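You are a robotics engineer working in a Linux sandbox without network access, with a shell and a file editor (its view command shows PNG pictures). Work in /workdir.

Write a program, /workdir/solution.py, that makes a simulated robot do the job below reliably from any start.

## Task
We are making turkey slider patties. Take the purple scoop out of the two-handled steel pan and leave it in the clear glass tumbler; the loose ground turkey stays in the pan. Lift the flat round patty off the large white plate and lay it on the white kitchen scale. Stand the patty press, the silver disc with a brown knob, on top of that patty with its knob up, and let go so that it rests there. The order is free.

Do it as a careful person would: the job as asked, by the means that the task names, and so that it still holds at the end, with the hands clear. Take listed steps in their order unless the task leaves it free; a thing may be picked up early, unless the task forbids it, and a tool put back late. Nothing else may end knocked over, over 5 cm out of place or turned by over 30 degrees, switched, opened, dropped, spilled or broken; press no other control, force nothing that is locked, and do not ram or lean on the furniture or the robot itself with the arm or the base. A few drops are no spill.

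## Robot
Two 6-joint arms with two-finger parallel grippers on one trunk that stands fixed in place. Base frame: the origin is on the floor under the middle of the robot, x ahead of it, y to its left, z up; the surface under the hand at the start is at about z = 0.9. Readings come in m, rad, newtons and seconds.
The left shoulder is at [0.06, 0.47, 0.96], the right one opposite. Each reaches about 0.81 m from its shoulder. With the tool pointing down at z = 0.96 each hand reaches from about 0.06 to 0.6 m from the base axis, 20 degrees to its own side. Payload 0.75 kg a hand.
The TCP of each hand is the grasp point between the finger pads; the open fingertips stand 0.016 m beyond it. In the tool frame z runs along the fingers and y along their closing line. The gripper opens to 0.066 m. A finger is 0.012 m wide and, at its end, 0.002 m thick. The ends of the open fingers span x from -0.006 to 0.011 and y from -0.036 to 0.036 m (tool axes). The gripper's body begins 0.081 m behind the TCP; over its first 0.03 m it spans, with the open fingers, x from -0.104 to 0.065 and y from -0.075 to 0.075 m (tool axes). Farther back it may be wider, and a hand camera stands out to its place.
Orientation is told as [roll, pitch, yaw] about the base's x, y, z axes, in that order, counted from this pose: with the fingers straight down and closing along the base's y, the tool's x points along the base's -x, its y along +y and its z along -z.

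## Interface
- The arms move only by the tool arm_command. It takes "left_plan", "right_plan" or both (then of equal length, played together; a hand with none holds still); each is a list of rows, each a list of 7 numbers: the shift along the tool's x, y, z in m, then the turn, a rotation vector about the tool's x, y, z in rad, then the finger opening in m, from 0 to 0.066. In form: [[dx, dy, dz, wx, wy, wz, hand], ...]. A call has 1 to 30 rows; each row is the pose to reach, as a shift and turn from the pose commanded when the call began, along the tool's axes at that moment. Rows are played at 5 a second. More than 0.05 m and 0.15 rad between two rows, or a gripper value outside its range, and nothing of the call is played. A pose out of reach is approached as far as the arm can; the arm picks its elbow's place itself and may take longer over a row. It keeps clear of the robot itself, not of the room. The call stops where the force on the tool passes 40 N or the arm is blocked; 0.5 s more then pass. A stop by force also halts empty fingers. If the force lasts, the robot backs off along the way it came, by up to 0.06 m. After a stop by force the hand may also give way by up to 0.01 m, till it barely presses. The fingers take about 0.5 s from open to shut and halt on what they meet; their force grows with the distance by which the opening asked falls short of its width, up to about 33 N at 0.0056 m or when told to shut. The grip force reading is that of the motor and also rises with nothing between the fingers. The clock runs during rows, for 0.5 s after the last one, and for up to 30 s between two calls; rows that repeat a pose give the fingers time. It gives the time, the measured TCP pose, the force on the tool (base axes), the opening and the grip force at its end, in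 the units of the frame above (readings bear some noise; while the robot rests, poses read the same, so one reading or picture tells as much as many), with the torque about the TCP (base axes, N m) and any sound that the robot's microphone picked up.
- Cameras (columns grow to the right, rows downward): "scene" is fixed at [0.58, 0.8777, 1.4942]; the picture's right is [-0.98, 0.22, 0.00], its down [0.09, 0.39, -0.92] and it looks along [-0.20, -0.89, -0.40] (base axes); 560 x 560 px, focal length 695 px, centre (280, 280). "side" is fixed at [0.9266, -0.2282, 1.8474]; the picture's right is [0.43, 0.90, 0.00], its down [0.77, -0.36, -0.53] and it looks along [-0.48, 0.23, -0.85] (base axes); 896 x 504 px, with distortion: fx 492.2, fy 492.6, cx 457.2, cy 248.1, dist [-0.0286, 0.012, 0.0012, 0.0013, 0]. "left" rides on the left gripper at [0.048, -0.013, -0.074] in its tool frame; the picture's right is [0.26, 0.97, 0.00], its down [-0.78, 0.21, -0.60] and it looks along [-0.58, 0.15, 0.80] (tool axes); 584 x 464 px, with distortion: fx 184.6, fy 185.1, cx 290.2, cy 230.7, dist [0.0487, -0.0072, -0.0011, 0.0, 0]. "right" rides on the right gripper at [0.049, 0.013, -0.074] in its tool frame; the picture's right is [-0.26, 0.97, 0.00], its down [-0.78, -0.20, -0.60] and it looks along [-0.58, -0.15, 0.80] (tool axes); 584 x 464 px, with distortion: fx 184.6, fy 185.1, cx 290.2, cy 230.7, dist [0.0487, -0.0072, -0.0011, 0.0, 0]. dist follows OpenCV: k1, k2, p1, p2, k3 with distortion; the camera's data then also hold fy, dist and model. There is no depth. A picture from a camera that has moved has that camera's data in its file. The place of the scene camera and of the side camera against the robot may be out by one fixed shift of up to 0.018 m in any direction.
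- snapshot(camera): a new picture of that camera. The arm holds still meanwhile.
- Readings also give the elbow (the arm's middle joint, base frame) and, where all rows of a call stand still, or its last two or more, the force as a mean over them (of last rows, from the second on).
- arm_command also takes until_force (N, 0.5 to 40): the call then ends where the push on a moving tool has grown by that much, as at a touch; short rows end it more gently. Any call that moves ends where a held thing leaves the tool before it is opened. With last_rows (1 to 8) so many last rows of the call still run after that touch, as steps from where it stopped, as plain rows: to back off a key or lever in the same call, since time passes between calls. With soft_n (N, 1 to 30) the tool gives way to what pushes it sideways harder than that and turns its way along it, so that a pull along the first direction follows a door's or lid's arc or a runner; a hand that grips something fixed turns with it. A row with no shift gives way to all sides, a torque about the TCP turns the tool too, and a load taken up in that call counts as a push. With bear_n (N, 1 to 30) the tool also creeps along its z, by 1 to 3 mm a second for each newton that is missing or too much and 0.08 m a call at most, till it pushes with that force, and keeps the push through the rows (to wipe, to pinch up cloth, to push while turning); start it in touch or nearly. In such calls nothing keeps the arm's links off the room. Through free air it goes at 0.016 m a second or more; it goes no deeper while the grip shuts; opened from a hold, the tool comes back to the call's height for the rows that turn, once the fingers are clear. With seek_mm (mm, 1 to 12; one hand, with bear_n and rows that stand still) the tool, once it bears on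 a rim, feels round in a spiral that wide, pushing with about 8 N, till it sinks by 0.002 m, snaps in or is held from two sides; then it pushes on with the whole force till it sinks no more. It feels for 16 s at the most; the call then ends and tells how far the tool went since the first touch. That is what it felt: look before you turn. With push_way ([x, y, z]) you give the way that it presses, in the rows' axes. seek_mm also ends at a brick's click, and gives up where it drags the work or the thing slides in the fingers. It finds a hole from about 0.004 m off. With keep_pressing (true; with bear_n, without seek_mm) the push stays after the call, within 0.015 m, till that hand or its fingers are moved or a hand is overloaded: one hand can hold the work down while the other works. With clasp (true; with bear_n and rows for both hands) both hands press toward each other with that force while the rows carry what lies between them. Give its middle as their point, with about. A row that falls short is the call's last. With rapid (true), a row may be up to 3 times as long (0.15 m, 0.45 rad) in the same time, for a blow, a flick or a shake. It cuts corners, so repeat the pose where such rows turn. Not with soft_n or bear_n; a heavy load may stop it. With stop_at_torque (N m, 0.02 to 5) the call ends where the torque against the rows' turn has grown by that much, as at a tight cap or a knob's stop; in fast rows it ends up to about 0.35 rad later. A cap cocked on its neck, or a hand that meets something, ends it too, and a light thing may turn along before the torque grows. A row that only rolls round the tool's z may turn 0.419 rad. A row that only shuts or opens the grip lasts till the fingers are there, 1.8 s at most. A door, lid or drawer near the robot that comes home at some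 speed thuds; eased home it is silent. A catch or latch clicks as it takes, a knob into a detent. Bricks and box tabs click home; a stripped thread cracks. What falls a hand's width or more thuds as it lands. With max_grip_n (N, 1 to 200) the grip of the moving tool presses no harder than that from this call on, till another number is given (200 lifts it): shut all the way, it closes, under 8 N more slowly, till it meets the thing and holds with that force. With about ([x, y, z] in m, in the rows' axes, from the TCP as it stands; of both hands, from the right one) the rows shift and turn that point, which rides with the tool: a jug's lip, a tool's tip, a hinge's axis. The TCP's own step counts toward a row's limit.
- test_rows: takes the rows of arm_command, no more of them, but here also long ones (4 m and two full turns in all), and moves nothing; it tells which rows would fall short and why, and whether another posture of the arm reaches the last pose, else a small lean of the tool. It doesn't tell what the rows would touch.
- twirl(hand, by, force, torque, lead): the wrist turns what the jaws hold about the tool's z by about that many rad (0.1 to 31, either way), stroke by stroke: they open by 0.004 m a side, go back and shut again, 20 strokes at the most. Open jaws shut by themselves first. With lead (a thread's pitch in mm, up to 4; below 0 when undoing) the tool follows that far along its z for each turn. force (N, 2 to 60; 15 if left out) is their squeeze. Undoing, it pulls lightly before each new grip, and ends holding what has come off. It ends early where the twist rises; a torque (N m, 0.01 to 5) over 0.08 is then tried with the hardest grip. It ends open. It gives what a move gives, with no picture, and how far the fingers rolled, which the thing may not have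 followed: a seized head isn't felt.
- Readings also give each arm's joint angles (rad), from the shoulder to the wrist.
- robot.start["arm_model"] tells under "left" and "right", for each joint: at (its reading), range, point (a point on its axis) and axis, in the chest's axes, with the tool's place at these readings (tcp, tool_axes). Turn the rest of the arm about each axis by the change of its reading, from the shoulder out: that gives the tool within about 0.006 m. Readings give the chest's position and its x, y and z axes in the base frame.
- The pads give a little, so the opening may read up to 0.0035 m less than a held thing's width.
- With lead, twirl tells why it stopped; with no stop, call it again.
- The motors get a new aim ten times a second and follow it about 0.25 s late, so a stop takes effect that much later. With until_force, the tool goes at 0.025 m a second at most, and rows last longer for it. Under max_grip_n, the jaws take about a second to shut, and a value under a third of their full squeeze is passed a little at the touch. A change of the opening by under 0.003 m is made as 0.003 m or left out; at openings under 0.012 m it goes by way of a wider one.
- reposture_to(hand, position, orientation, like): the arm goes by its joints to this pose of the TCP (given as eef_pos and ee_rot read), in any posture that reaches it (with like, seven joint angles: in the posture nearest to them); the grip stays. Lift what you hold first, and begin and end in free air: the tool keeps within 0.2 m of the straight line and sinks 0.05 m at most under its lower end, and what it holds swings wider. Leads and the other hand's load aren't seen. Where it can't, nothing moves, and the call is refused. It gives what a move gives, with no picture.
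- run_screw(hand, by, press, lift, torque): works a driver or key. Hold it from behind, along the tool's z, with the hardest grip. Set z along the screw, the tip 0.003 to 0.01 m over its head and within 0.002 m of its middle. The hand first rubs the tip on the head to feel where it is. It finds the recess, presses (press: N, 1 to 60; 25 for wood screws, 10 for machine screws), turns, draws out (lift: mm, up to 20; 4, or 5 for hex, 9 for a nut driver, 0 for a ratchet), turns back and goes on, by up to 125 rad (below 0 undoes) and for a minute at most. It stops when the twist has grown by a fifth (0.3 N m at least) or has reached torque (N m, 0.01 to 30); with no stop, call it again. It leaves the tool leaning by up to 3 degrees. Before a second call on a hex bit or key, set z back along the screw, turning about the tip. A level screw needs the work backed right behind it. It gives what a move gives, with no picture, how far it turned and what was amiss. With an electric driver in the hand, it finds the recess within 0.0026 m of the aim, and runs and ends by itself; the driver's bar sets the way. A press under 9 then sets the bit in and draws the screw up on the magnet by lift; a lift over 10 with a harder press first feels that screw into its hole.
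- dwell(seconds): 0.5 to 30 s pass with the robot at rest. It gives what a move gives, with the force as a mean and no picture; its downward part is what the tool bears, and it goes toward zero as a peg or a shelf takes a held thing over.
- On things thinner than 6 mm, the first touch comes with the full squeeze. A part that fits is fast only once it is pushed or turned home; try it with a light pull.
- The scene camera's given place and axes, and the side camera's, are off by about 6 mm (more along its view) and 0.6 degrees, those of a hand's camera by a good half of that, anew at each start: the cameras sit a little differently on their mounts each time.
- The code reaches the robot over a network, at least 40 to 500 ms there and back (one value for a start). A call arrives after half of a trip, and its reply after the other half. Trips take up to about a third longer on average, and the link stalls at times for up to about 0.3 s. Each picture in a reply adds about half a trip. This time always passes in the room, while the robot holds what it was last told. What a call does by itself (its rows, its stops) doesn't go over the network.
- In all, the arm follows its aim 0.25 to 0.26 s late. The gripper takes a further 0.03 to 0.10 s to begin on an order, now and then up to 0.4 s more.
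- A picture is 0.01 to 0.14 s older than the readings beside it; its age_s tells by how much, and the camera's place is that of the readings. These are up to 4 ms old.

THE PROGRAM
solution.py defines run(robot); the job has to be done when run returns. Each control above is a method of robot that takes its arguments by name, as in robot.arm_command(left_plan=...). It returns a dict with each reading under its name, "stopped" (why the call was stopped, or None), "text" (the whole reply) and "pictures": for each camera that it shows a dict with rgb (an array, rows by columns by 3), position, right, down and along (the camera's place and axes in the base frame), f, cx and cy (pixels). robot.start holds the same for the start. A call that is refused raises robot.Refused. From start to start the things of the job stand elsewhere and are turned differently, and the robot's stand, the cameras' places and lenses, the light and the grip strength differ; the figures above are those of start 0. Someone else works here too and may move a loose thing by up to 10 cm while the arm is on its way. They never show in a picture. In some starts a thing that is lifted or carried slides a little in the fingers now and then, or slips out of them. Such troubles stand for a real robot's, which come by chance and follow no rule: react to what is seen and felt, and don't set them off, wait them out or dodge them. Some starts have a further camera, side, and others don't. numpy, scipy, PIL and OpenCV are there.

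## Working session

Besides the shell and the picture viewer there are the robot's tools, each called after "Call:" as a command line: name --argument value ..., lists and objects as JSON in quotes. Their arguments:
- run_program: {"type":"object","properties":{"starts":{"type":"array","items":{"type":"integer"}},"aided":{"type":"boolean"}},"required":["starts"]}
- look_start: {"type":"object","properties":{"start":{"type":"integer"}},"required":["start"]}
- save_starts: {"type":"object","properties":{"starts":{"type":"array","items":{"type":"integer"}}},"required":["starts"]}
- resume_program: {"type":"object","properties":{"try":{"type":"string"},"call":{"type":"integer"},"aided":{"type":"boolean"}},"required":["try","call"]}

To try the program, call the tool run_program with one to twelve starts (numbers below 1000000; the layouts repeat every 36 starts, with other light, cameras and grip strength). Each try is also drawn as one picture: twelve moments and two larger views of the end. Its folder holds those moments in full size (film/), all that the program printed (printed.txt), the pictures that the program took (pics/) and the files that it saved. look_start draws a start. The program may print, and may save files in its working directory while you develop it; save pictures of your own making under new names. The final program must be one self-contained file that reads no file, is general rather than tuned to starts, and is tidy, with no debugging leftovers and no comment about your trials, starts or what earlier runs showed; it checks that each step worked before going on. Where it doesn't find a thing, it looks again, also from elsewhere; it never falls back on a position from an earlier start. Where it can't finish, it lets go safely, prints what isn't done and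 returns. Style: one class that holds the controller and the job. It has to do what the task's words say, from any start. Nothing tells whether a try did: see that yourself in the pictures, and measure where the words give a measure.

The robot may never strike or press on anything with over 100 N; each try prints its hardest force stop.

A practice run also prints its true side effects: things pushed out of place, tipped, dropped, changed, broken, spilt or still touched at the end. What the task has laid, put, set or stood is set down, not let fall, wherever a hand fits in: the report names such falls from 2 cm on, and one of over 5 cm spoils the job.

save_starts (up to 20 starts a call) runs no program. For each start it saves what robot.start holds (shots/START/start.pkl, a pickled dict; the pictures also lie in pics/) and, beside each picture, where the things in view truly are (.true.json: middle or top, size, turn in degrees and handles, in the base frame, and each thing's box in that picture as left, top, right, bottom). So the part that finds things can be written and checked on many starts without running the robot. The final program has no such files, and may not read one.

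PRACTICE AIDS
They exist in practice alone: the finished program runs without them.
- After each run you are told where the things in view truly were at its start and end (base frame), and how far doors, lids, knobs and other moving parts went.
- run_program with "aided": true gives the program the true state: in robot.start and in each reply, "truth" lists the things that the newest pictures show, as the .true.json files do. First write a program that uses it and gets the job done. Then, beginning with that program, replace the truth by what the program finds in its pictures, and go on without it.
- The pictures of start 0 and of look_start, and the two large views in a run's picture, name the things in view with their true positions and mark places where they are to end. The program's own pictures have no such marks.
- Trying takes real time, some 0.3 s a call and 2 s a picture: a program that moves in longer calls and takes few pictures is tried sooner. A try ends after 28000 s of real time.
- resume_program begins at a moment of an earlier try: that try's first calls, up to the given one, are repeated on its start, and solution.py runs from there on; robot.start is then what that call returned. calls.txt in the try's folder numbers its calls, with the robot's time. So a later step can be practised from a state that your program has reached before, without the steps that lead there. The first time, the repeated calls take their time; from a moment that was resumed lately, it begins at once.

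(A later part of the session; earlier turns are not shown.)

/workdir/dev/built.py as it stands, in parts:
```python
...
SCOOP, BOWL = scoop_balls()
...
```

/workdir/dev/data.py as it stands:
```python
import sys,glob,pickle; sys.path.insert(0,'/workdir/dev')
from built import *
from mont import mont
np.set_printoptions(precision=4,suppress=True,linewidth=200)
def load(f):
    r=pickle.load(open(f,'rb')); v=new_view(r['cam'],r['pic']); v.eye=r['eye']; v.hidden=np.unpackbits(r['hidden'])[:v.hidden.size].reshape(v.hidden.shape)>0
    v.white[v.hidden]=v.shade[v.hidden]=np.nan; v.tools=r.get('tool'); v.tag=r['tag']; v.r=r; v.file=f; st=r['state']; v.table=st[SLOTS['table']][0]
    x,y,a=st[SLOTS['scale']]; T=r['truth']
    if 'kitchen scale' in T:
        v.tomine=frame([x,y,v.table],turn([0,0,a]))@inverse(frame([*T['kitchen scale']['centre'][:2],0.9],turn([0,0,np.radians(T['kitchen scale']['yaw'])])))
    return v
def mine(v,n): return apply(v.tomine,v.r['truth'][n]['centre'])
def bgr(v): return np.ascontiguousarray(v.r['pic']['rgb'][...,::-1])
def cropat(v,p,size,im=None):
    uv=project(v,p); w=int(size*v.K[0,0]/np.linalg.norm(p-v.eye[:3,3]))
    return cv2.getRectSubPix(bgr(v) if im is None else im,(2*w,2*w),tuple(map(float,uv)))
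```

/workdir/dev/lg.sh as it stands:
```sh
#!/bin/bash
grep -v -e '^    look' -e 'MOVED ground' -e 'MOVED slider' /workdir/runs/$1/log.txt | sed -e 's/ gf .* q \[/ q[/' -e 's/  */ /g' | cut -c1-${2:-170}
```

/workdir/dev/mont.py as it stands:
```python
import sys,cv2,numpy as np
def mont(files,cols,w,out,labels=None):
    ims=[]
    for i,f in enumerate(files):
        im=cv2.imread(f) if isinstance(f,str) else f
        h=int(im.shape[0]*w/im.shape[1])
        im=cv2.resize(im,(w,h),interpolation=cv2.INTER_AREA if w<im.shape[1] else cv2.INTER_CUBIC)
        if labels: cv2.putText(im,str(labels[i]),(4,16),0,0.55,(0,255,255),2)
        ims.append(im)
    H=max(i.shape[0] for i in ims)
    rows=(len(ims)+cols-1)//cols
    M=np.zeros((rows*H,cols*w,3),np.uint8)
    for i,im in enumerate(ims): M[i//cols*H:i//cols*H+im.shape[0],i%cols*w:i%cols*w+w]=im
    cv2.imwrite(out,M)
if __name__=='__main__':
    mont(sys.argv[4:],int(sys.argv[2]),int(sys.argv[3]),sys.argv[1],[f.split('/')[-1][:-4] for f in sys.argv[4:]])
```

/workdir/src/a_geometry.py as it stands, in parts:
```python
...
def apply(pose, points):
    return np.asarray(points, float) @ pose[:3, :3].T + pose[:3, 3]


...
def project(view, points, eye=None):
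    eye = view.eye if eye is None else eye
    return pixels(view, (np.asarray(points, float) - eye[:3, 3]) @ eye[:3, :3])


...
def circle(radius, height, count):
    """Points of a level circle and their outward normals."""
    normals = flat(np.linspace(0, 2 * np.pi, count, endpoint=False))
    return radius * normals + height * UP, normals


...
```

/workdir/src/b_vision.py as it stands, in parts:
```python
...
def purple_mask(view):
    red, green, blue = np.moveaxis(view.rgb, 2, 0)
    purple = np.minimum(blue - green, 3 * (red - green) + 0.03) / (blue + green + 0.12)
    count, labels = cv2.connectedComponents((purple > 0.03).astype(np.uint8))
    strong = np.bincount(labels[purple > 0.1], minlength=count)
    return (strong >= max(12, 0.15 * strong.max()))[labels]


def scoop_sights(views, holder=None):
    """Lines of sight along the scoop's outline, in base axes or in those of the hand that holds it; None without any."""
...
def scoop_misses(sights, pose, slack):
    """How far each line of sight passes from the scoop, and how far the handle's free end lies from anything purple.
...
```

```bash
cd /workdir; dev/lg.sh 026_start5 | sed -n '126,175p'; grep -B3 "scoop is no longer" runs/026_start5/log.txt | grep look; echo ------; dev/lg.sh 026_start27 | sed -n '8,110p'
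```

```text
STEP move_scoop
 spot tumbler n=5 half 0.12 -> [0.5008 0.2204 0.9455] z[0. 0. 1.] miss [-0.1 1.8 0. ] (0.1s)
 spot scoop n=5 half 0.12 -> None (1.0s)
 spot scoop n=8 half 0.6 -> None (1.2s)
 spot scoop n=10 half 0.6 -> None (0.9s)
move_scoop: the scoop is not to be seen
 -> None
STEP recover
 -> None
MARK mark_12_move_scoop.pkl 257 t 720.3
STEP move_scoop
 spot tumbler n=5 half 0.12 -> [0.5008 0.2204 0.9455] z[0. 0. 1.] miss [0.1 1.7 0. ] (0.1s)
 spot scoop n=5 half 0.12 -> None (1.0s)
 spot scoop n=8 half 0.6 -> None (1.3s)
 spot scoop n=10 half 0.6 -> None (1.1s)
move_scoop: the scoop is not to be seen
 -> None
STEP recover
 -> None
MARK mark_13_move_scoop.pkl 319 t 863.8
STEP move_scoop
 spot tumbler n=5 half 0.12 -> [0.5008 0.2214 0.9456] z[0. 0. 1.] miss [0.2 2.7 0. ] (0.1s)
 spot scoop n=5 half 0.12 -> None (0.9s)
 spot scoop n=8 half 0.6 -> None (0.9s)
 spot scoop n=10 half 0.6 -> None (1.0s)
move_scoop: the scoop is not to be seen
 -> None
STEP recover
 -> None
STEP recover
 -> None
MARK mark_14_lay_patty.pkl 381 t 1007.5
STEP lay_patty
 -> True
MARK mark_15_stand_press.pkl 381 t 1007.5
STEP stand_press
 spot press n=3 half 0.12 -> [ 0.369 -0.0189 0.9712] z[0. 0. 1.] miss [1.1 1. 0.5] (0.4s)
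 -> True
MARK mark_16_move_scoop.pkl 388 t 1023.8
STEP move_scoop
 spot tumbler n=5 half 0.12 -> [0.5008 0.2214 0.9457] z[0. 0. 1.] miss [0.3 2.6 0. ] (0.1s)
 spot scoop n=5 half 0.12 -> None (1.0s)
 spot scoop n=8 half 0.6 -> None (1.1s)
 spot scoop n=10 half 0.6 -> None (0.9s)
move_scoop: the scoop is not to be seen
 -> None
STEP recover
 -> None
MARK mark_17_move_scoop.pkl 450 t 1169.2
STEP move_scoop
    look 50 left ['scale']
    look 61 left ['scale']
    look 72 left ['scale', 'plate']
------
 -> True
MARK mark_02_lay_patty.pkl 42 t 98.7
STEP lay_patty
 spot patty n=1 half 0.12 -> [ 0.5043 -0.4277 0.9164] z[0. 0. 1.] miss [-0.6 -0. 0. ] (0.0s)
 travel r t=114.1 [ 0.5074 -0.4262 1.0001] err [ 2.1 1.4 -0.3] [-0. -0.2 0. ] gap 0.066 q[ 0.12 0.32 1.35 -0.06 1.5 0.04]
 travel r t=115.9 [ 0.5052 -0.4242 0.9996] err [-0.5 1.3 -0.6] [-0.2 0.4 0.4] gap 0.066 q[ 0.13 0.31 1.35 -0.07 1.51 -0.07]
 glide r t=118.3 [ 0.505 -0.4249 0.9685] err [-0.6 0. -0.7] [0.1 0.2 0.2] gap 0.066 q[ 0.12 0.33 1.44 -0.06 1.41 -0.07]
 glide r t=120.1 [ 0.5058 -0.4254 0.9493] err [0.1 0.1 0.1] [-0.2 -0. -0.3] gap 0.066 q[ 0.13 0.34 1.48 -0.07 1.35 -0.06]
 glide r t=122.6 [ 0.5063 -0.4265 0.9282] err [ 0.6 -1.1 2.9] [-0.1 -0. -0.1] gap 0.066 q[ 0.12 0.36 1.52 -0.07 1.29 -0.06]
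 STOP stopped in row 2 (right hand): the held thing left the tool; the commanded pose is now the measured one
 grip r t=126.9 [ 0.5065 -0.4291 0.926 ] gap 0.0413 q[ 0.12 0.36 1.53 -0.07 1.28 -0.07]
 grip r t=128.3 [ 0.5066 -0.4291 0.9261] gap 0.0412 q[ 0.12 0.36 1.53 -0.07 1.28 -0.07]
 glide r t=130.2 [ 0.5058 -0.4256 0.9318] err [ 0.1 -0.2 -5.4] [-0.3 0.4 0.3] gap 0.0413 q[ 0.13 0.36 1.51 -0.07 1.31 -0.07]
 glide r t=132.6 [ 0.5059 -0.4264 0.9555] err [ 0.2 -1. -9.7] [-0.2 0.9 0.1] gap 0.0413 q[ 0.12 0.35 1.45 -0.07 1.39 -0.07]
 holds right patty True 0.0413 [ 0.5047 -0.4271 0.9535] z[0.02 0. 1. ] miss [-2.3 -1.8 9.4]
 travel r t=137.0 [ 0.4267 -0.1592 0.9656] err [-1.3 -0.6 -0.5] [0. 0.2 0.2] gap 0.0413 q[ 0.73 0.45 1.26 -0.06 1.47 0.63]
 holds right patty True 0.0413 [ 0.4253 -0.1596 0.9636] z[ 0. -0. 1.] miss [-2.4 -1.6 9.7]
 glide r t=138.8 [ 0.4264 -0.1592 0.9563] err [-1.7 -0.6 -1.7] [0.1 0.1 0.1] gap 0.0413 q[ 0.73 0.45 1.29 -0.06 1.43 0.63]
 glide r t=140.8 [ 0.4282 -0.1582 0.9386] err [0.1 0.4 0.6] [-0.3 -0.1 0.1] gap 0.0413 q[ 0.73 0.47 1.31 -0.07 1.39 0.63]
 grip r t=142.5 [ 0.4283 -0.1579 0.937 ] gap 0.066 q[ 0.73 0.47 1.32 -0.07 1.38 0.63]
 glide r t=144.5 [ 0.4301 -0.1561 0.9768] err [ 1.8 1.7 -10.2] [-0.9 0.8 -0.1] gap 0.066 q[ 0.73 0.47 1.18 -0.07 1.54 0.64]
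 -> False
MARK mark_03_lay_patty.pkl 64 t 144.5
STEP lay_patty
 spot patty n=1 half 0.12 -> [ 0.4273 -0.1569 0.928 ] z[0. 0. 1.] miss [-1.4 0.1 0. ] (0.0s)
 -> True
MARK mark_04_stand_press.pkl 67 t 148.2
STEP stand_press
 spot press n=3 half 0.12 -> [0.4113 0.1522 0.9388] z[0. 0. 1.] miss [0.5 0.8 0.5] (0.3s)
 spot patty n=1 half 0.12 -> [ 0.4268 -0.1575 0.9283] z[0. 0. 1.] miss [-1.5 0.1 0. ] (0.0s)
 travel l t=185.7 [0.3942 0.1983 1.0002] err [ 4.6 -0.5 5.3] [-0. -1.4 -0.3] gap 0.066 q[ 0.45 -0.09 2.21 1.32 0.61 -1.77]
 glide l t=188.5 [0.4056 0.1679 0.9757] err [ 1. -1.1 1. ] [-0.1 -0.4 0. ] gap 0.066 q[ 0.53 0.03 2.16 1.46 0.55 -1.88]
 glide l t=190.4 [0.4111 0.1538 0.963 ] err [ 1.1 -0.2 0.6] [ 0.2 -0.3 -0. ] gap 0.066 q[ 0.56 0.09 2.13 1.5 0.52 -1.91]
 grip l t=192.0 [0.411 0.1531 0.9628] gap 0.0395 q[ 0.56 0.09 2.13 1.5 0.52 -1.91]
 holds left press True 0.0395 [0.4103 0.1525 0.9386] z[-0. -0. 1.] miss [-2.8 0.1 0.5]
 glide l t=194.3 [0.4113 0.1545 0.9776] err [ 1.4 0.5 -14.8] [ 1. 1.5 -0.2] gap 0.0395 q[ 0.55 0.07 2.09 1.32 0.54 -1.7 ]
 travel l t=194.3 [0.4113 0.1545 0.9776] err [-16.4 311.4 -45.2] [ 0.7 1.8 -5.5] gap 0.0395 q[ 0.55 0.07 2.09 1.32 0.54 -1.7 ]
stand_press: the left arm has no clear way
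 -> None
STEP recover
 holds left press True 0.0395 [0.4098 0.1543 0.9535] z[ 0.03 -0.01 1. ] miss [-3.2 0.9 1.3]
 travel l t=195.7 [0.411 0.1532 0.9781] err [ -0. -0.6 -14.9] [ 0.9 1.5 -0.2] gap 0.0395 q[ 0.56 0.07 2.09 1.32 0.53 -1.7 ]
 glide l t=197.6 [0.4126 0.1529 0.9637] err [ 1.5 -0.9 0.7] [ 0.4 -0.3 -0.2] gap 0.0395 q[ 0.56 0.1 2.12 1.48 0.52 -1.9 ]
 grip l t=199.2 [0.4129 0.1534 0.9629] gap 0.066 q[ 0.56 0.1 2.12 1.5 0.52 -1.91]
 glide l t=201.7 [0.3929 0.1981 0.9974] err [ 1.6 -0.8 1.8] [-0.1 -0.3 -0.3] gap 0.066 q[ 0.46 -0.08 2.21 1.31 0.61 -1.76]
 -> None
MARK mark_05_stand_press.pkl 89 t 203.0
STEP stand_press
 spot press n=3 half 0.12 -> [0.4151 0.1528 0.9398] z[0. 0. 1.] miss [0.4 0.6 2.5] (0.4s)
 spot patty n=1 half 0.12 -> [ 0.4268 -0.1578 0.9273] z[0. 0. 1.] miss [-1.5 0. 0. ] (0.0s)
 travel l t=242.0 [0.3942 0.2004 0.9998] err [1.1 1.1 3.9] [ 0.1 -0.6 -0.2] gap 0.066 q[ 0.45 -0.09 2.21 1.3 0.62 -1.75]
 glide l t=244.8 [0.4072 0.1685 0.9759] err [-0.1 -1. 0.7] [ 0.5 -0.2 -0.1] gap 0.066 q[ 0.53 0.03 2.15 1.42 0.54 -1.84]
 glide l t=246.7 [0.4136 0.1562 0.961 ] err [-0.1 1.6 -2.5] [ 0.3 0.1 -0.1] gap 0.066 q[ 0.55 0.1 2.13 1.5 0.53 -1.91]
 grip l t=248.4 [0.4146 0.1555 0.961 ] gap 0.0397 q[ 0.55 0.1 2.12 1.5 0.52 -1.91]
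 holds left press True 0.0397 [0.4151 0.1531 0.9398] z[0. 0. 1.] miss [-1.7 0.9 2. ]
 glide l t=250.8 [0.4121 0.1545 0.9843] err [-1.6 -0.1 -9.1] [ 0.5 0.6 -0.8] gap 0.0388 q[ 0.55 0.05 2.08 1.32 0.55 -1.71]
 travel l t=250.8 [0.4121 0.1545 0.9843] err [-14.1 310. -35.1] [ 0.2 0.6 -5.7] gap 0.0388 q[ 0.55 0.05 2.08 1.32 0.55 -1.71]
stand_press: the left arm has no clear way
 -> None
STEP recover
 holds left press True 0.0388 [0.4123 0.1522 0.9632] z[ 0.01 -0. 1. ] miss [-1.4 -1. 1.4]
 travel l t=252.3 [0.415 0.1579 0.9847] err [ 1.4 1.7 -6.3] [ 0.5 0.6 -0.3] gap 0.0388 q[ 0.54 0.05 2.08 1.31 0.55 -1.7 ]
 glide l t=254.5 [0.4151 0.157 0.9615] err [1.4 0.8 0.6] [ 0.2 -0.5 0.3] gap 0.0388 q[ 0.55 0.1 2.13 1.5 0.52 -1.91]
 grip l t=256.1 [0.4149 0.1568 0.9607] gap 0.0658 q[ 0.55 0.1 2.13 1.5 0.52 -1.91]
 glide l t=258.4 [0.3914 0.1992 0.9943] err [-1.7 -3. 0.8] [-0.4 -0.6 -0.5] gap 0.0658 q[ 0.45 -0.09 2.23 1.34 0.61 -1.79]
 -> None
MARK mark_06_stand_press.pkl 112 t 259.7
STEP stand_press
 spot press n=3 half 0.12 -> [0.418 0.1558 0.9373] z[0. 0. 1.] miss [ 0.2 -0.2 0.5] (0.4s)
 spot patty n=1 half 0.12 -> [ 0.427 -0.1581 0.9268] z[0. 0. 1.] miss [-1.4 -0. 0. ] (0.0s)
 travel l t=298.8 [0.3989 0.2011 0.9925] err [ 3.3 -1. -0.9] [ 0.4 -0.5 0.2] gap 0.0658 q[ 0.45 -0.07 2.21 1.33 0.6 -1.77]
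 glide l t=301.6 [0.413 0.1723 0.977 ] err [1.9 0.2 5.2] [-0.2 -0.8 -0.1] gap 0.0658 q[ 0.51 0.04 2.15 1.45 0.55 -1.87]
 glide l t=303.7 [0.4199 0.1563 0.9612] err [ 2.3 -0.4 0.3] [-0. -0.5 -0.1] gap 0.0658 q[ 0.54 0.11 2.12 1.52 0.52 -1.93]
 grip l t=305.3 [0.4204 0.1557 0.9609] gap 0.038 q[ 0.54 0.11 2.11 1.53 0.52 -1.93]
 holds left press True 0.038 [0.4185 0.1552 0.937 ] z[0. 0. 1.] miss [-1.3 -1.7 -0.5]
 glide l t=307.7 [0.419 0.157 0.9793] err [ 1.4 0.4 -11.7] [ 0.8 1.2 -0.1] gap 0.0378 q[ 0.54 0.07 2.08 1.32 0.54 -1.7 ]
 travel l t=307.7 [0.419 0.157 0.9793] err [ -9.9 314.5 -42.7] [ 0.8 1.8 -4.4] gap 0.0378 q[ 0.54 0.07 2.08 1.32 0.54 -1.7 ]
stand_press: the left arm has no clear way
 -> None
STEP recover
 holds left press True 0.0378 [0.4164 0.1569 0.9554] z[ 0.03 -0.02 1. ] miss [-2.4 -2.1 -0.1]
 travel l t=309.1 [0.4209 0.1557 0.983 ] err [ 1. -0.6 -8.3] [ 0.8 0.6 -0.3] gap 0.0378 q[ 0.54 0.07 2.07 1.33 0.53 -1.72]
 glide l t=311.4 [0.4193 0.1568 0.9611] err [-0.5 0.5 -0.1] [-0. 0.1 0.3] gap 0.0378 q[ 0.54 0.11 2.12 1.53 0.52 -1.93]
 grip l t=313.0 [0.4192 0.1573 0.9602] gap 0.0658 q[ 0.54 0.11 2.12 1.53 0.52 -1.94]
 glide l t=315.5 [0.3994 0.2056 0.9912] err [ 2.6 3. -1.3] [ 0.1 -0.1 0.8] gap 0.0658 q[ 0.44 -0.08 2.23 1.35 0.6 -1.79]
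 -> None
STEP recover
 -> None
MARK mark_07_move_scoop.pkl 135 t 316.7
STEP move_scoop
 spot tumbler n=5 half 0.12 -> [0.4413 0.0102 0.9455] z[0. 0. 1.] miss [-0.8 0.6 0. ] (0.1s)
 spot scoop n=5 half 0.12 -> [ 0.7111 -0.1722 0.987 ] z[ 0.42 0.42 -0.8 ] miss [ 0.3 -0.5 3.4] (0.9s)
 grip r t=360.4 [ 0.6152 -0.2483 1.162 ] gap 0.056 q[ 0.4 0.4 0.86 -0.03 1.14 0. ]
 travel r t=362.9 [ 0.6481 -0.2303 1.0781] err [-0. 0. -1.9] [-0. 0.3 -0.4] gap 0.056 q[ 0.32 0.42 1.23 0.51 0.63 -0.46]
 glide r t=365.4 [ 0.6724 -0.2091 1.0547] err [-2.3 1.4 -3.2] [-0.5 0.2 -0. ] gap 0.056 q[ 0.34 0.54 1.1 0.47 0.63 -0.42]
 glide r t=367.2 [ 0.6898 -0.2001 1.0472] err [ 1.4 0.2 -0.4] [-0.1 -0.1 0.1] gap 0.056 q[ 0.35 0.63 0.99 0.46 0.64 -0.41]
 grip r t=368.9 [ 0.6905 -0.1995 1.0482] gap 0.0257 q[ 0.35 0.63 0.98 0.46 0.64 -0.41]
 holds right scoop True 0.0257 [ 0.7126 -0.1729 0.9879] z[ 0.42 0.43 -0.8 ] miss [ 0.8 -2.1 3.3]
 glide r t=371.5 [ 0.682 -0.2148 1.0864] err [ 5. -1.6 -2.6] [-0. -0.2 -0.4] gap 0.0257 q[ 0.33 0.57 0.97 0.43 0.72 -0.37]
 STOP stopped in row 6 (right hand): the held thing left the tool; the commanded pose is now the measured one
move_scoop: the right arm stopped: stopped in row 6 (right hand): the held thing left the tool; the commanded pose is now the measured one
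 -> None
STEP recover
```

```bash
cd /workdir; dev/lg.sh 026_start27 | sed -n '110,175p' | grep -v -e MARK -e '\-> None$'
```

```text
STEP recover
 holds right scoop False 0.0 [ 0.693 -0.1917 1.0939] z[ 0.49 0.45 -0.75] miss [-26.8 -18.8 113.3]
 grip r t=377.0 [ 0.6663 -0.2215 1.1509] gap 0.066 q[ 0.32 0.47 0.97 0.43 0.73 -0.37]
STEP move_scoop
 spot tumbler n=5 half 0.12 -> [0.4423 0.0112 0.9457] z[0. 0. 1.] miss [-0.1 1.7 0. ] (0.1s)
 spot scoop n=5 half 0.12 -> [ 0.7201 -0.1746 0.9844] z[ 0.52 0.38 -0.77] miss [ 0.1 -1.7 3.6] (0.7s)
 grip r t=423.3 [ 0.5624 -0.2801 1.2595] gap 0.056 q[ 0.38 0.11 1.06 -0.02 1.01 0. ]
 travel r t=429.4 [ 0.6465 -0.2342 1.064 ] err [ 1.6 -3.4 -3. ] [-0. 0.2 -0.5] gap 0.056 q[0.31 0.39 1.36 0.69 0.49 2.27]
 glide r t=432.0 [ 0.6722 -0.2115 1.0463] err [-0.3 0.3 -0.7] [-0.1 -0.1 -0.1] gap 0.056 q[0.34 0.52 1.21 0.63 0.5 2.34]
 glide r t=433.8 [ 0.6878 -0.2006 1.0398] err [ 1.6 -0.6 1.6] [0. 0.3 0. ] gap 0.056 q[0.35 0.6 1.1 0.58 0.53 2.39]
 grip r t=435.4 [ 0.6884 -0.2004 1.04 ] gap 0.0262 q[0.35 0.6 1.1 0.58 0.52 2.39]
 holds right scoop True 0.0262 [ 0.7202 -0.1755 0.9847] z[ 0.52 0.38 -0.77] miss [ 0.2 -2.5 3.9]
 glide r t=438.1 [ 0.6743 -0.2111 1.0704] err [ 1.7 0.9 -8.5] [-0.1 0.9 0. ] gap 0.0262 q[0.34 0.52 1.12 0.53 0.59 2.45]
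 holds right scoop True 0.0262 [ 0.6934 -0.1917 1.102 ] z[ 0.59 0.4 -0.7 ] miss [-0.6 -2.7 3.3]
 travel r t=446.2 [ 0.4142 -0.0198 1.1534] err [0.2 0.6 0.9] [ 0.2 -0.4 0.5] gap 0.0262 q[0.85 0.4 0.84 0.19 1.31 2.38]
 holds right scoop True 0.0262 [ 0.4309 -0.0067 1.0886] z[ 0.25 0.25 -0.94] miss [-0.4 -0.2 2.6]
 in hand moved [1.5 5.2] bowl by 2.1 [ 0.4307 -0.0054 1.0898] z[ 0.24 0.25 -0.94] miss [-0.6 1.1 3.7]
 spot tumbler n=5 half 0.12 -> [0.4413 0.0102 0.946 ] z[0. 0. 1.] miss [-1. 0.7 0. ] (0.1s)
 glide r t=464.8 [ 0.4125 -0.0234 1.155 ] err [-0.4 -0.8 3.3] [ 0.4 -0.3 0.2] gap 0.0262 q[0.86 0.36 0.91 0.15 1.25 2.48]
 glide r t=466.7 [ 0.4133 -0.0223 1.138 ] err [0.3 0.2 1.1] [ 0. 0.2 -0.3] gap 0.0262 q[0.86 0.35 0.98 0.15 1.2 2.48]
 MOVED purple portion scoop [0.42, -0.007, 0.986] -> [0.418, -0.01, 0.976] 54 call 207 tools [array([0.41, 0.06, 1.14]), array([ 0.41, -0.02, 1.05])]
 grip r t=472.7 [ 0.4123 -0.0191 1.0528] gap 0.0562 q[0.87 0.33 1.3 0.2 0.91 2.39]
 glide r t=474.8 [ 0.399 -0.0481 1.0934] err [-0.9 -0.1 1.6] [-0. -0.1 0.4] gap 0.0562 q[0.84 0.21 1.33 0.2 1. 2.38]
 -> False
STEP move_scoop
 spot tumbler n=5 half 0.12 -> [0.4413 0.0102 0.9459] z[0. 0. 1.] miss [-1.2 1. 0. ] (0.1s)
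 spot scoop n=5 half 0.12 -> [ 0.4242 -0.0089 0.9801] z[ 0.41 0.42 -0.81] miss [-1.3 -0.2 4. ] (0.9s)
 -> True
STEP lay_patty
 spot patty n=1 half 0.12 -> [ 0.4279 -0.1586 0.9271] z[0. 0. 1.] miss [-1.3 0. 0. ] (0.0s)
 -> True
STEP stand_press
 spot press n=3 half 0.12 -> [0.4204 0.1583 0.9376] z[0. 0. 1.] miss [-0.4 -0.1 0.5] (0.4s)
 spot patty n=1 half 0.12 -> [ 0.4277 -0.1586 0.9271] z[0. 0. 1.] miss [-1.4 -0. 0. ] (0.0s)
 travel r t=553.5 [0.3726 0.1254 0.9823] err [-4.1 0.3 -6. ] [-0.2 0.6 0.1] gap 0.0562 q[ 1.26 0.65 1.21 -1.2 0.59 1.4 ]
 glide r t=556.2 [0.408 0.147 0.9654] err [ 0.6 -0.4 -2.4] [ 0.1 0.3 -0.1] gap 0.0562 q[ 1.21 0.8 1. -1.09 0.58 1.26]
 glide r t=558.0 [0.4227 0.1573 0.9612] err [-0.7 -0.2 0.1] [0.4 0.1 0.2] gap 0.0562 q[ 1.2 0.88 0.88 -1.03 0.58 1.18]
 grip r t=559.6 [0.4237 0.158 0.9619] gap 0.0385 q[ 1.2 0.88 0.86 -1.02 0.59 1.16]
 holds right press True 0.0385 [0.4255 0.1589 0.9383] z[-0. 0.01 1. ] miss [ 5.7 -0.5 0.2]
 glide r t=561.9 [0.4241 0.1589 0.9765] err [ 0.8 1.4 -14.7] [-0.8 0.7 -0.1] gap 0.0385 q[ 1.2 0.89 0.8 -0.92 0.65 1.05]
 travel r t=561.9 [0.4241 0.1589 0.9765] err [ -2.5 319.3 -45.7] [ -1.3 0.4 -26.2] gap 0.0385 q[ 1.2 0.89 0.8 -0.92 0.65 1.05]
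stand_press: the right arm has no clear way
STEP recover
 holds right press True 0.0385 [0.4255 0.1595 0.9528] z[0.01 0.02 1. ] miss [5.8 0.1 0.7]
 travel r t=563.1 [0.423 0.1563 0.9659] err [ 0.3 -1. -25.3] [-1.9 0.9 -0.2] gap 0.0385 q[ 1.2 0.88 0.84 -0.94 0.63 1.07]
 glide r t=564.6 [0.4236 0.157 0.9619] err [ 0.9 -0.2 0.7] [-0.4 0.1 -0.1] gap 0.0384 q[ 1.19 0.88 0.87 -1.02 0.59 1.16]
 grip r t=566.2 [0.4243 0.1567 0.9611] gap 0.066 q[ 1.19 0.88 0.88 -1.03 0.59 1.18]
 glide r t=568.7 [0.3821 0.126 0.9873] err [ 0.4 1.7 -0.9] [-0. 0.1 -0.1] gap 0.066 q[ 1.25 0.66 1.19 -1.19 0.59 1.38]
STEP stand_press
 spot press n=3 half 0.12 -> [0.4192 0.1587 0.9375] z[0. 0. 1.] miss [-0.6 0.3 -0.5] (0.4s)
 spot patty n=1 half 0.12 -> [ 0.4278 -0.1585 0.927 ] z[0. 0. 1.] miss [-1.3 0.1 0. ] (0.0s)
 travel r t=608.7 [0.3712 0.1301 0.9915] err [-4.4 4.7 3.2] [0.9 0.4 0.5] gap 0.066 q[ 1.26 0.65 1.2 -1.19 0.58 1.39]
 glide r t=611.4 [0.4061 0.1486 0.9661] err [-0.4 -0.8 -4.2] [-0.3 0.2 0.1] gap 0.066 q[ 1.22 0.8 1. -1.09 0.58 1.26]
 glide r t=613.2 [0.4214 0.1577 0.9589] err [-0.7 -0.2 -2.1] [-0. 0.3 -0.2] gap 0.066 q[ 1.2 0.88 0.87 -1.03 0.6 1.17]
 grip r t=615.0 [0.4224 0.1573 0.9589] gap 0.0383 q[ 1.2 0.89 0.87 -1.02 0.6 1.17]
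 holds right press True 0.0383 [0.4241 0.1581 0.9375] z[0. 0. 1.] miss [ 5.4 -1.3 -0.5]
 glide r t=617.4 [0.4224 0.1587 0.9782] err [ 0.3 0.8 -12.9] [-1.2 0.7 -0. ] gap 0.0383 q[ 1.2 0.88 0.8 -0.91 0.65 1.04]
 travel r t=617.4 [0.4224 0.1587 0.9782] err [ -4.2 318.9 -41.8] [ -1.2 0.1 -25.6] gap 0.0383 q[ 1.2 0.88 0.8 -0.91 0.65 1.04]grep: warning: stray \ before -
```

View /workdir/runs/026_start27/film.png

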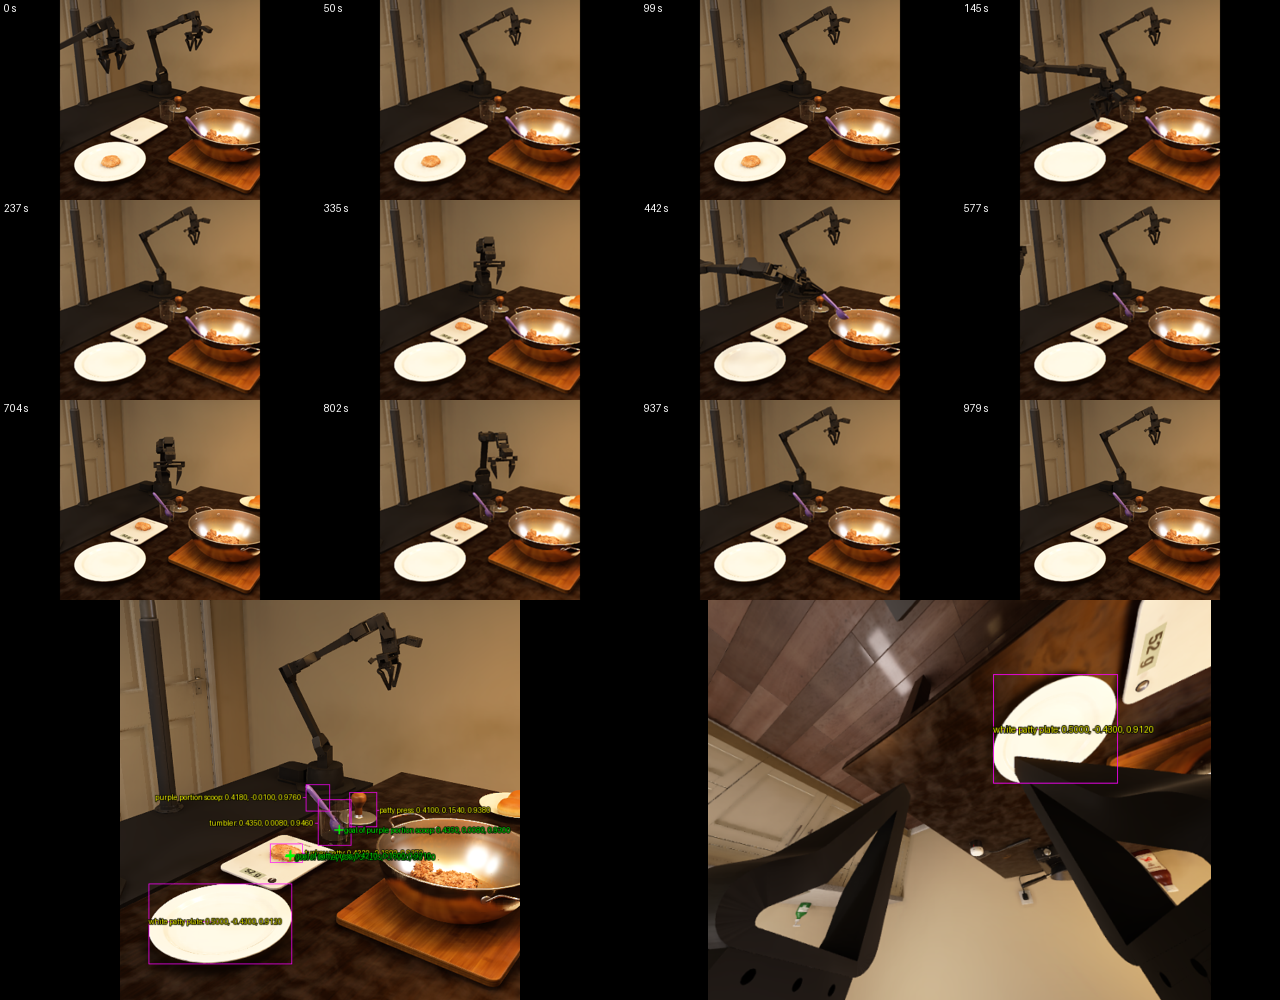

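```bash
cd /workdir; dev/lg.sh 026_start27 230| grep -B6 -A4 "STOP.*force" | cut -c1-230; dev/lg.sh 026_start6 | grep -v -e MARK -e '-> None$' | sed -n '24,90p'
```

```text
 glide r t=826.5 [0.4204 0.1556 0.9817] err [ 0.4 0.1 -9.5] [-0.9 0.5 0.1] gap 0.0383 q[ 1.19 0.9 0.7 -0.71 0.77 0.84]
 travel r t=826.5 [0.4204 0.1556 0.9817] err [ -7.5 315.6 -39.8] [ -0.9 0.3 -25.6] gap 0.0383 q[ 1.19 0.9 0.7 -0.71 0.77 0.84]
stand_press: the right arm has no clear way
 -> None
STEP recover
 holds right press True 0.0383 [0.4206 0.1564 0.9588] z[0.01 0.01 1. ] miss [ 3.7 0.1 -0.3]
 STOP stopped in row 2 (right hand): the force on the tool passed its limit at 40 N (the readings are from after the stop); the commanded pose is now the measured one
 travel r t=829.0 [0.4194 0.1548 0.9785] err [ -1. -0. -12.] [-0.9 1.1 -0. ] gap 0.0383 q[ 1.19 0.9 0.7 -0.71 0.77 0.84]
recover: the right arm stopped: stopped in row 2 (right hand): the force on the tool passed its limit at 40 N (the readings are from after the stop); the commanded pose is now the measured one
 -> None
MARK mark_18_stand_press.pkl 359 t 829.0
STEP stand_press
 spot press n=5 half 0.6 -> None (1.6s)
 spot press n=6 half 0.6 -> [0.417 0.1575 0.9556] z[0. 0. 1.] miss [0.6 2. 2.5] (1.9s)
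 spot press n=3 half 0.12 -> [0.416 0.1575 0.9536] z[0. 0. 1.] miss [-0.3 2. 0.5] (0.3s)
 spot patty n=1 half 0.12 -> [ 0.4275 -0.1553 0.927 ] z[0. 0. 1.] miss [-1.5 3.3 0. ] (0.0s)
 STOP stopped in row 3 (right hand): the force on the tool passed its limit at 40 N (the readings are from after the stop); the commanded pose is now the measured one
 travel r t=919.1 [0.4207 0.1533 0.9985] err [ 28.2 37.1 -16.1] [ 5.1 -3.1 -23.1] gap 0.0382 q[ 1.19 0.87 0.71 -0.71 0.76 0.85]
stand_press: the right arm stopped: stopped in row 3 (right hand): the force on the tool passed its limit at 40 N (the readings are from after the stop); the commanded pose is now the measured one
 -> None
STEP recover
 glide r t=140.0 [ 0.3676 -0.0183 0.9326] err [ 0.3 0.1 -3.2] [-0.2 0.1 0. ] gap 0.0408 q[0.94 0.74 0.85 0.07 1.58 0.85]
 grip r t=141.6 [ 0.3677 -0.0189 0.9328] gap 0.0656 q[0.95 0.74 0.86 0.06 1.58 0.85]
 glide r t=143.7 [ 0.3668 -0.0191 0.9865] err [-0.9 -0.3 3.7] [ 0.3 -0.2 -0.1] gap 0.0659 q[0.95 0.75 0.66 0.06 1.76 0.85]
 -> False
STEP lay_patty
 spot patty n=1 half 0.12 -> [ 0.3682 -0.0195 0.9258] z[0. 0. 1.] miss [-1.7 0.1 0. ] (0.0s)
 -> True
STEP stand_press
 spot press n=3 half 0.12 -> [0.3027 0.2478 0.936 ] z[0. 0. 1.] miss [0.8 1.8 0.5] (0.4s)
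 spot patty n=1 half 0.12 -> [ 0.368 -0.0197 0.9255] z[0. 0. 1.] miss [-2.3 0. 0. ] (0.0s)
 MOVED patty press [0.299, 0.247, 0.937] -> [0.324, 0.193, 0.938] 0 call 79 tools [array([0.29, 0.26, 1.02]), array([ 0.27, -0.55, 1.2 ])]
 travel l t=185.7 [0.2915 0.2599 1.017 ] err [0.4 1.5 0.4] [ 0.4 -0. 0.1] gap 0.0659 q[ 0.73 -0.34 2.09 0.02 1.09 0.03]
 MOVED patty press [0.324, 0.193, 0.938] -> [0.331, 0.178, 0.938] 0 call 80 tools [array([0.29, 0.26, 1.02]), array([ 0.27, -0.55, 1.2 ])]
stand_press: the press is no longer where it was
STEP recover
STEP stand_press
 spot press n=3 half 0.12 -> [0.3347 0.1788 0.9376] z[0. 0. 1.] miss [0.2 1.6 1.5] (0.4s)
 spot patty n=1 half 0.12 -> [ 0.3693 -0.0193 0.9251] z[0. 0. 1.] miss [-1.2 0.4 0. ] (0.0s)
 travel l t=219.8 [0.3244 0.19 1.0161] err [ 0.5 -0.3 -2.1] [ 0.7 0.2 -0. ] gap 0.0659 q[ 0.81 -0.09 1.85 0.02 1.09 0.03]
 glide l t=222.2 [0.3329 0.1826 0.9791] err [ 0.8 1.6 -0.8] [ 0.3 -0.1 -0.1] gap 0.0659 q[ 0.81 -0.03 1.91 0.02 0.97 0.03]
 glide l t=224.0 [0.3361 0.177 0.9608] err [ 0. 0.6 -0. ] [ 0.2 -0.4 -0.2] gap 0.0659 q[0.81 0. 1.94 0.02 0.9 0.03]
 grip l t=225.6 [0.3358 0.1769 0.9604] gap 0.0375 q[0.81 0. 1.94 0.02 0.9 0.03]
 holds left press True 0.0375 [0.3343 0.1777 0.9372] z[ 0. -0. 1.] miss [-1.1 -0.3 0.7]
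 glide l t=228.6 [0.3376 0.1741 0.9827] err [ 1.5 -2.2 -8.2] [ 0.8 1.1 -0.1] gap 0.0397 q[0.81 0. 1.85 0.03 1.01 0.03]
 travel l t=231.8 [ 0.3715 -0.0201 1.0158] err [ 1. 0.4 -4.4] [0.5 0.3 0.1] gap 0.0397 q[1. 0.63 0.81 0.02 1.41 0.03]
 holds left press True 0.0397 [ 0.3706 -0.0184 0.9922] z[ 0.01 -0.01 1. ] miss [-3.8 3. 3.7]
 glide l t=234.8 [ 0.3707 -0.0212 0.9988] err [ 0.3 -1.1 -8.4] [ 0.9 0.5 -0.3] gap 0.0397 q[1. 0.63 0.86 0.02 1.37 0.02]
 glide l t=236.7 [ 0.3708 -0.0215 0.9943] err [ 0.3 -1.5 -0.9] [ 0.1 -0.1 -0.3] gap 0.0381 q[1.01 0.61 0.91 0.02 1.32 0.02]
 MOVED patty press [0.368, -0.021, 0.971] -> [0.37, -0.025, 0.971] 2 call 104 tools [array([ 0.37, -0.02, 0.99]), array([ 0.27, -0.55, 1.2 ])]
 grip l t=238.3 [ 0.3696 -0.0199 0.9891] gap 0.0659 q[1.01 0.61 0.93 0.02 1.31 0.02]
 glide l t=240.6 [ 0.3613 -0.0092 1.0356] err [ 1.2 -3.7 -11. ] [0.9 0.5 0.1] gap 0.0659 q[1.01 0.58 0.81 0.02 1.47 0.03]
 -> False
STEP stand_press
 spot press n=3 half 0.12 -> [ 0.3766 -0.0254 0.9703] z[0. 0. 1.] miss [ 2.3 -0.1 0.5] (0.4s)
 -> True
STEP move_scoop
 spot tumbler n=5 half 0.12 -> [0.5047 0.2818 0.9448] z[0. 0. 1.] miss [-0.1 2.4 0. ] (0.1s)
 spot scoop n=5 half 0.12 -> [ 0.6591 -0.022 0.9875] z[ 0.41 0.44 -0.8 ] miss [ 0.8 -0.2 4.7] (0.8s)
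 grip r t=301.2 [ 0.5705 -0.11 1.1624] gap 0.0559 q[0.58 0.55 0.6 0.09 1.23 0.02]
 travel r t=303.7 [ 0.6005 -0.084 1.0772] err [ 1.5 0.8 -2.3] [-0. -0.2 -0.1] gap 0.0559 q[ 0.53 0.5 1.11 0.45 0.58 -0.38]
 glide r t=306.2 [ 0.6228 -0.0608 1.0525] err [-0.4 -1. -4.8] [-0.4 0.2 -0.1] gap 0.0559 q[ 0.55 0.64 0.94 0.41 0.61 -0.33]
 glide r t=308.1 [ 0.6361 -0.0482 1.0461] err [ 1.1 -1. -0.9] [-0.3 0.2 -0.1] gap 0.0559 q[ 0.55 0.74 0.79 0.38 0.65 -0.29]
 grip r t=309.6 [ 0.6362 -0.0478 1.0462] gap 0.0262 q[ 0.55 0.74 0.79 0.38 0.66 -0.29]
 holds right scoop True 0.0262 [ 0.6591 -0.0204 0.9865] z[ 0.41 0.44 -0.8 ] miss [-0.2 1.4 3.7]
 STOP stopped in row 9 (right hand): the held thing left the tool; the commanded pose is now the measured one
 glide r t=314.0 [ 0.6233 -0.0612 1.0814] err [ 0.2 0.7 -5.2] [-0.2 0.2 0.1] gap 0.0 q[ 0.55 0.65 0.82 0.37 0.72 -0.27]
move_scoop: the right arm stopped: stopped in row 9 (right hand): the held thing left the tool; the commanded pose is now the measured one
STEP recover
 holds right scoop False 0.0 [ 0.6459 -0.034 1.0215] z[ 0.41 0.44 -0.8 ] miss [-19.4 -11.2 40.7]
 grip r t=315.9 [ 0.6233 -0.0605 1.0819] gap 0.0659 q[ 0.55 0.65 0.82 0.37 0.71 -0.27]
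STEP move_scoop
 spot tumbler n=5 half 0.12 -> [0.5047 0.2818 0.9449] z[0. 0. 1.] miss [-0.1 2.4 0. ] (0.1s)
 spot scoop n=5 half 0.12 -> [ 0.667 -0.0236 0.984 ] z[ 0.45 0.46 -0.77] miss [ 1.7 -0.8 3.1] (0.9s)
 grip r t=359.5 [ 0.5245 -0.147 1.2402] gap 0.0559 q[0.57 0.39 0.6 0.09 1.37 0.02]
 travel r t=362.3 [ 0.6055 -0.0876 1.0745] err [2.7 0.5 2.7] [ 0.3 -0.5 -0.3] gap 0.0559 q[ 0.53 0.49 1.17 0.5 0.48 -0.41]
 glide r t=364.8 [ 0.6282 -0.0637 1.0557] err [-1.1 -0.5 1.9] [-0.3 -0.5 0.2] gap 0.0559 q[ 0.54 0.63 0.99 0.44 0.51 -0.35]
 glide r t=366.8 [ 0.6425 -0.0508 1.0436] err [1.3 0.1 0.2] [-0.1 -0.1 0. ] gap 0.0559 q[ 0.55 0.73 0.85 0.41 0.56 -0.3 ]
 grip r t=368.5 [ 0.6417 -0.0499 1.0438] gap 0.0259 q[ 0.55 0.73 0.85 0.42 0.56 -0.31]
 holds right scoop True 0.0259 [ 0.6667 -0.0219 0.9847] z[ 0.44 0.46 -0.77] miss [1.3 0.9 3.8]
 glide r t=371.0 [ 0.6288 -0.0627 1.0741] err [ 0.8 1.3 -8.3] [-0.2 0.5 0.1] gap 0.0259 q[ 0.54 0.64 0.9 0.41 0.61 -0.3 ]
 holds right scoop True 0.0259 [ 0.6443 -0.0417 1.0874] z[ 0.49 0.5 -0.71] miss [0.9 0.2 4.5]
 travel r t=401.5 [ 0.3913 -0.0734 1.094 ] err [-1.4 -0.8 2. ] [-0.2 -0.1 0.2] gap 0.0259 q[ 0.85 0.02 1.66 0.06 0.63 -2.11]
 holds right scoop True 0.0259 [ 0.4493 -0.0461 1.0633] z[ 0.77 0.45 -0.46] miss [-5. 2.3 -0.2]
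 in hand moved [4.6 2.1] bowl by 5.3 [ 0.4527 -0.0473 1.0666] z[ 0.78 0.43 -0.47] miss [-1.6 1.2 3.1]
 travel r t=445.7 [ 0.3882 -0.0726 1.0966] err [-1.5 -0.1 8.4] [ 0.8 -0.6 -0.1] gap 0.0259 q[ 0.84 0. 1.69 0.11 0.58 -2.13]
 grip l t=447.3 [0.2603 0.5433 1.2015] gap 0.0559 q[-0.38 -0.51 1.58 0.06 1.85 -0.04]
 travel l t=452.3 [ 0.42 -0.0073 1.1199] err [-1.7 -0.1 -2. ] [ 0.5 -0.8 0.2] gap 0.0559 q[0.74 0.41 1.04 0.7 1.06 1.32]
```

```bash
cd /workdir; cat dev/t_ov.py | head -12; cat > dev/t_ho.py <<'E'
from data import *
from t_ov import show
ims=[]
for n in (50,61,72):
    v=load(glob.glob(f'runs/026_start5/snap{n:03d}_*.pkl')[0]); S=v.r['things']['scoop']; s=scoop_sights([v])
    m=scoop_misses(s,S,0.001); print(np.round(m,1))
    im=bgr(v).copy()
    for uv in project(v,apply(S,SCOOP[:,:3])):
        if np.isfinite(uv[0]): cv2.circle(im,tuple(map(int,uv)),1,(0,255,0),-1)
    cs=cv2.findContours(purple_mask(v).astype(np.uint8),cv2.RETR_EXTERNAL,cv2.CHAIN_APPROX_NONE)[0]; cv2.drawContours(im,cs,-1,(255,255,0),1)
    ims.append(im)
for n in (80,81,82):
  for n in [n+3]:
    v=load(glob.glob(f'runs/026_start5/snap{n:03d}_*.pkl')[0]); im=bgr(v).copy(); cs=cv2.findContours(purple_mask(v).astype(np.uint8),cv2.RETR_EXTERNAL,cv2.CHAIN_APPROX_NONE)[0]; cv2.drawContours(im,cs,-1,(255,255,0),1); ims.append(im)
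mont(ims,3,584,'pics/sn.png')
E
python dev/t_ho.py; grep -n "look 8[0-9]\|spot scoop" runs/026_start5/log.txt | sed -n 3,14p
```

```text
from data import *
def draw(v,S,im=None,col=(0,255,0),k=3):
    im=cv2.resize(bgr(v),None,fx=k,fy=k,interpolation=cv2.INTER_CUBIC) if im is None else im
    m=np.zeros(im.shape[:2],np.uint8)
    for b in moved(S,SCOOP):
        pts=project(v,b[:3]+b[3]*(lambda u:flat(np.arange(12)*np.pi/6)@np.array([(a:=unit(np.cross(u,[.1,.2,1]))),np.cross(u,a),u]))(unit(b[:3]-v.eye[:3,3])))
        if np.isfinite(pts).all(): cv2.fillConvexPoly(m,((pts*k+(k-1)/2)*16).astype(np.int32),1,shift=4)
    cv2.drawContours(im,cv2.findContours(m,cv2.RETR_EXTERNAL,cv2.CHAIN_APPROX_NONE)[0],-1,col,1); return im
def show(v,S,size=0.11,out=330):
    im=draw(v,S); p=apply(S,[0,0,0.07]); uv=project(v,p)
    if not np.isfinite(uv).all(): return np.zeros((out,out,3),np.uint8)
    w=min(int(3*size*v.K[0,0]/np.linalg.norm(p-v.eye[:3,3])),500)
[ 2.5  0.7 -0.5 -0.5  0.8  2.4  2.3  1.8  2.2  2.1  2.   1.9  1.8  1.6  1.4  1.4  2.2  2.1  2.   2.2  3.5  3.7  3.7  3.6  3.3  2.9  2.4  0.3 -0.3  2.8  2.8  3.1  2.2  1.5  2.1  2.   1.6  0.5  0.8
  2.   2.2  2.3  2.5  2.2  1.8  2.   2.1  2.3  2.4  2.6  2.6  2.7  2.8  2.5  2.6  6.4  6.2  6.   5.4]
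[ 3.   3.5  3.7  3.8  3.7  3.7  3.5  3.4  3.3  3.2  3.2  3.   3.2  3.   3.4  3.2  3.   2.8  3.6  4.3  4.2  3.9  3.6  2.5  0.3  0.6  1.2  0.8 -0.3  0.4  0.5  0.9  1.3  0.5  0.8  1.1  1.   0.2  0.6
  0.3  0.6  0.6  0.9  0.4 -0.5 -0.5  1.9  3.   3.   2.9  2.8  2.7  2.6  2.6  4.6  4.5  4.5  4.5]
[ 1.   1.1  0.9  0.6  0.8  0.8  1.4  2.6  1.5  0.2  0.3  0.3  0.3  0.5  0.5  0.9  1.   1.5  1.5  1.5  1.1  1.   1.1 -0.4 -0.5  0.2  3.2  3.1  3.   2.8  2.8  2.6  2.5  2.5  2.3  2.2  2.   1.9  2.1
  2.   3.2  3.8  3.8  3.7  3.6  3.5  3.3  3.2  3.   3.   1.6 -0.5 -0.5 -0.5 -0.5 -0.5 -0.5 -0.5  5.6  5.4  5.1  4.4]
1319:    look 80 side ['scale', 'plate']
1334:    look 81 right []
1348:    look 82 right []
1362:    look 83 right []
1369:    look 84 scene ['scale', 'plate']
1376:    look 85 side ['scale', 'plate']
1377:   spot scoop n=5 half 0.12 -> None (1.0s)
1384:    look 86 right ['scale', 'plate']
1385:    look 87 right ['scale', 'plate']
1386:    look 88 right ['scale', 'plate']
1398:    look 89 left ['scale']
1417:   spot scoop n=8 half 0.6 -> None (1.2s)
```

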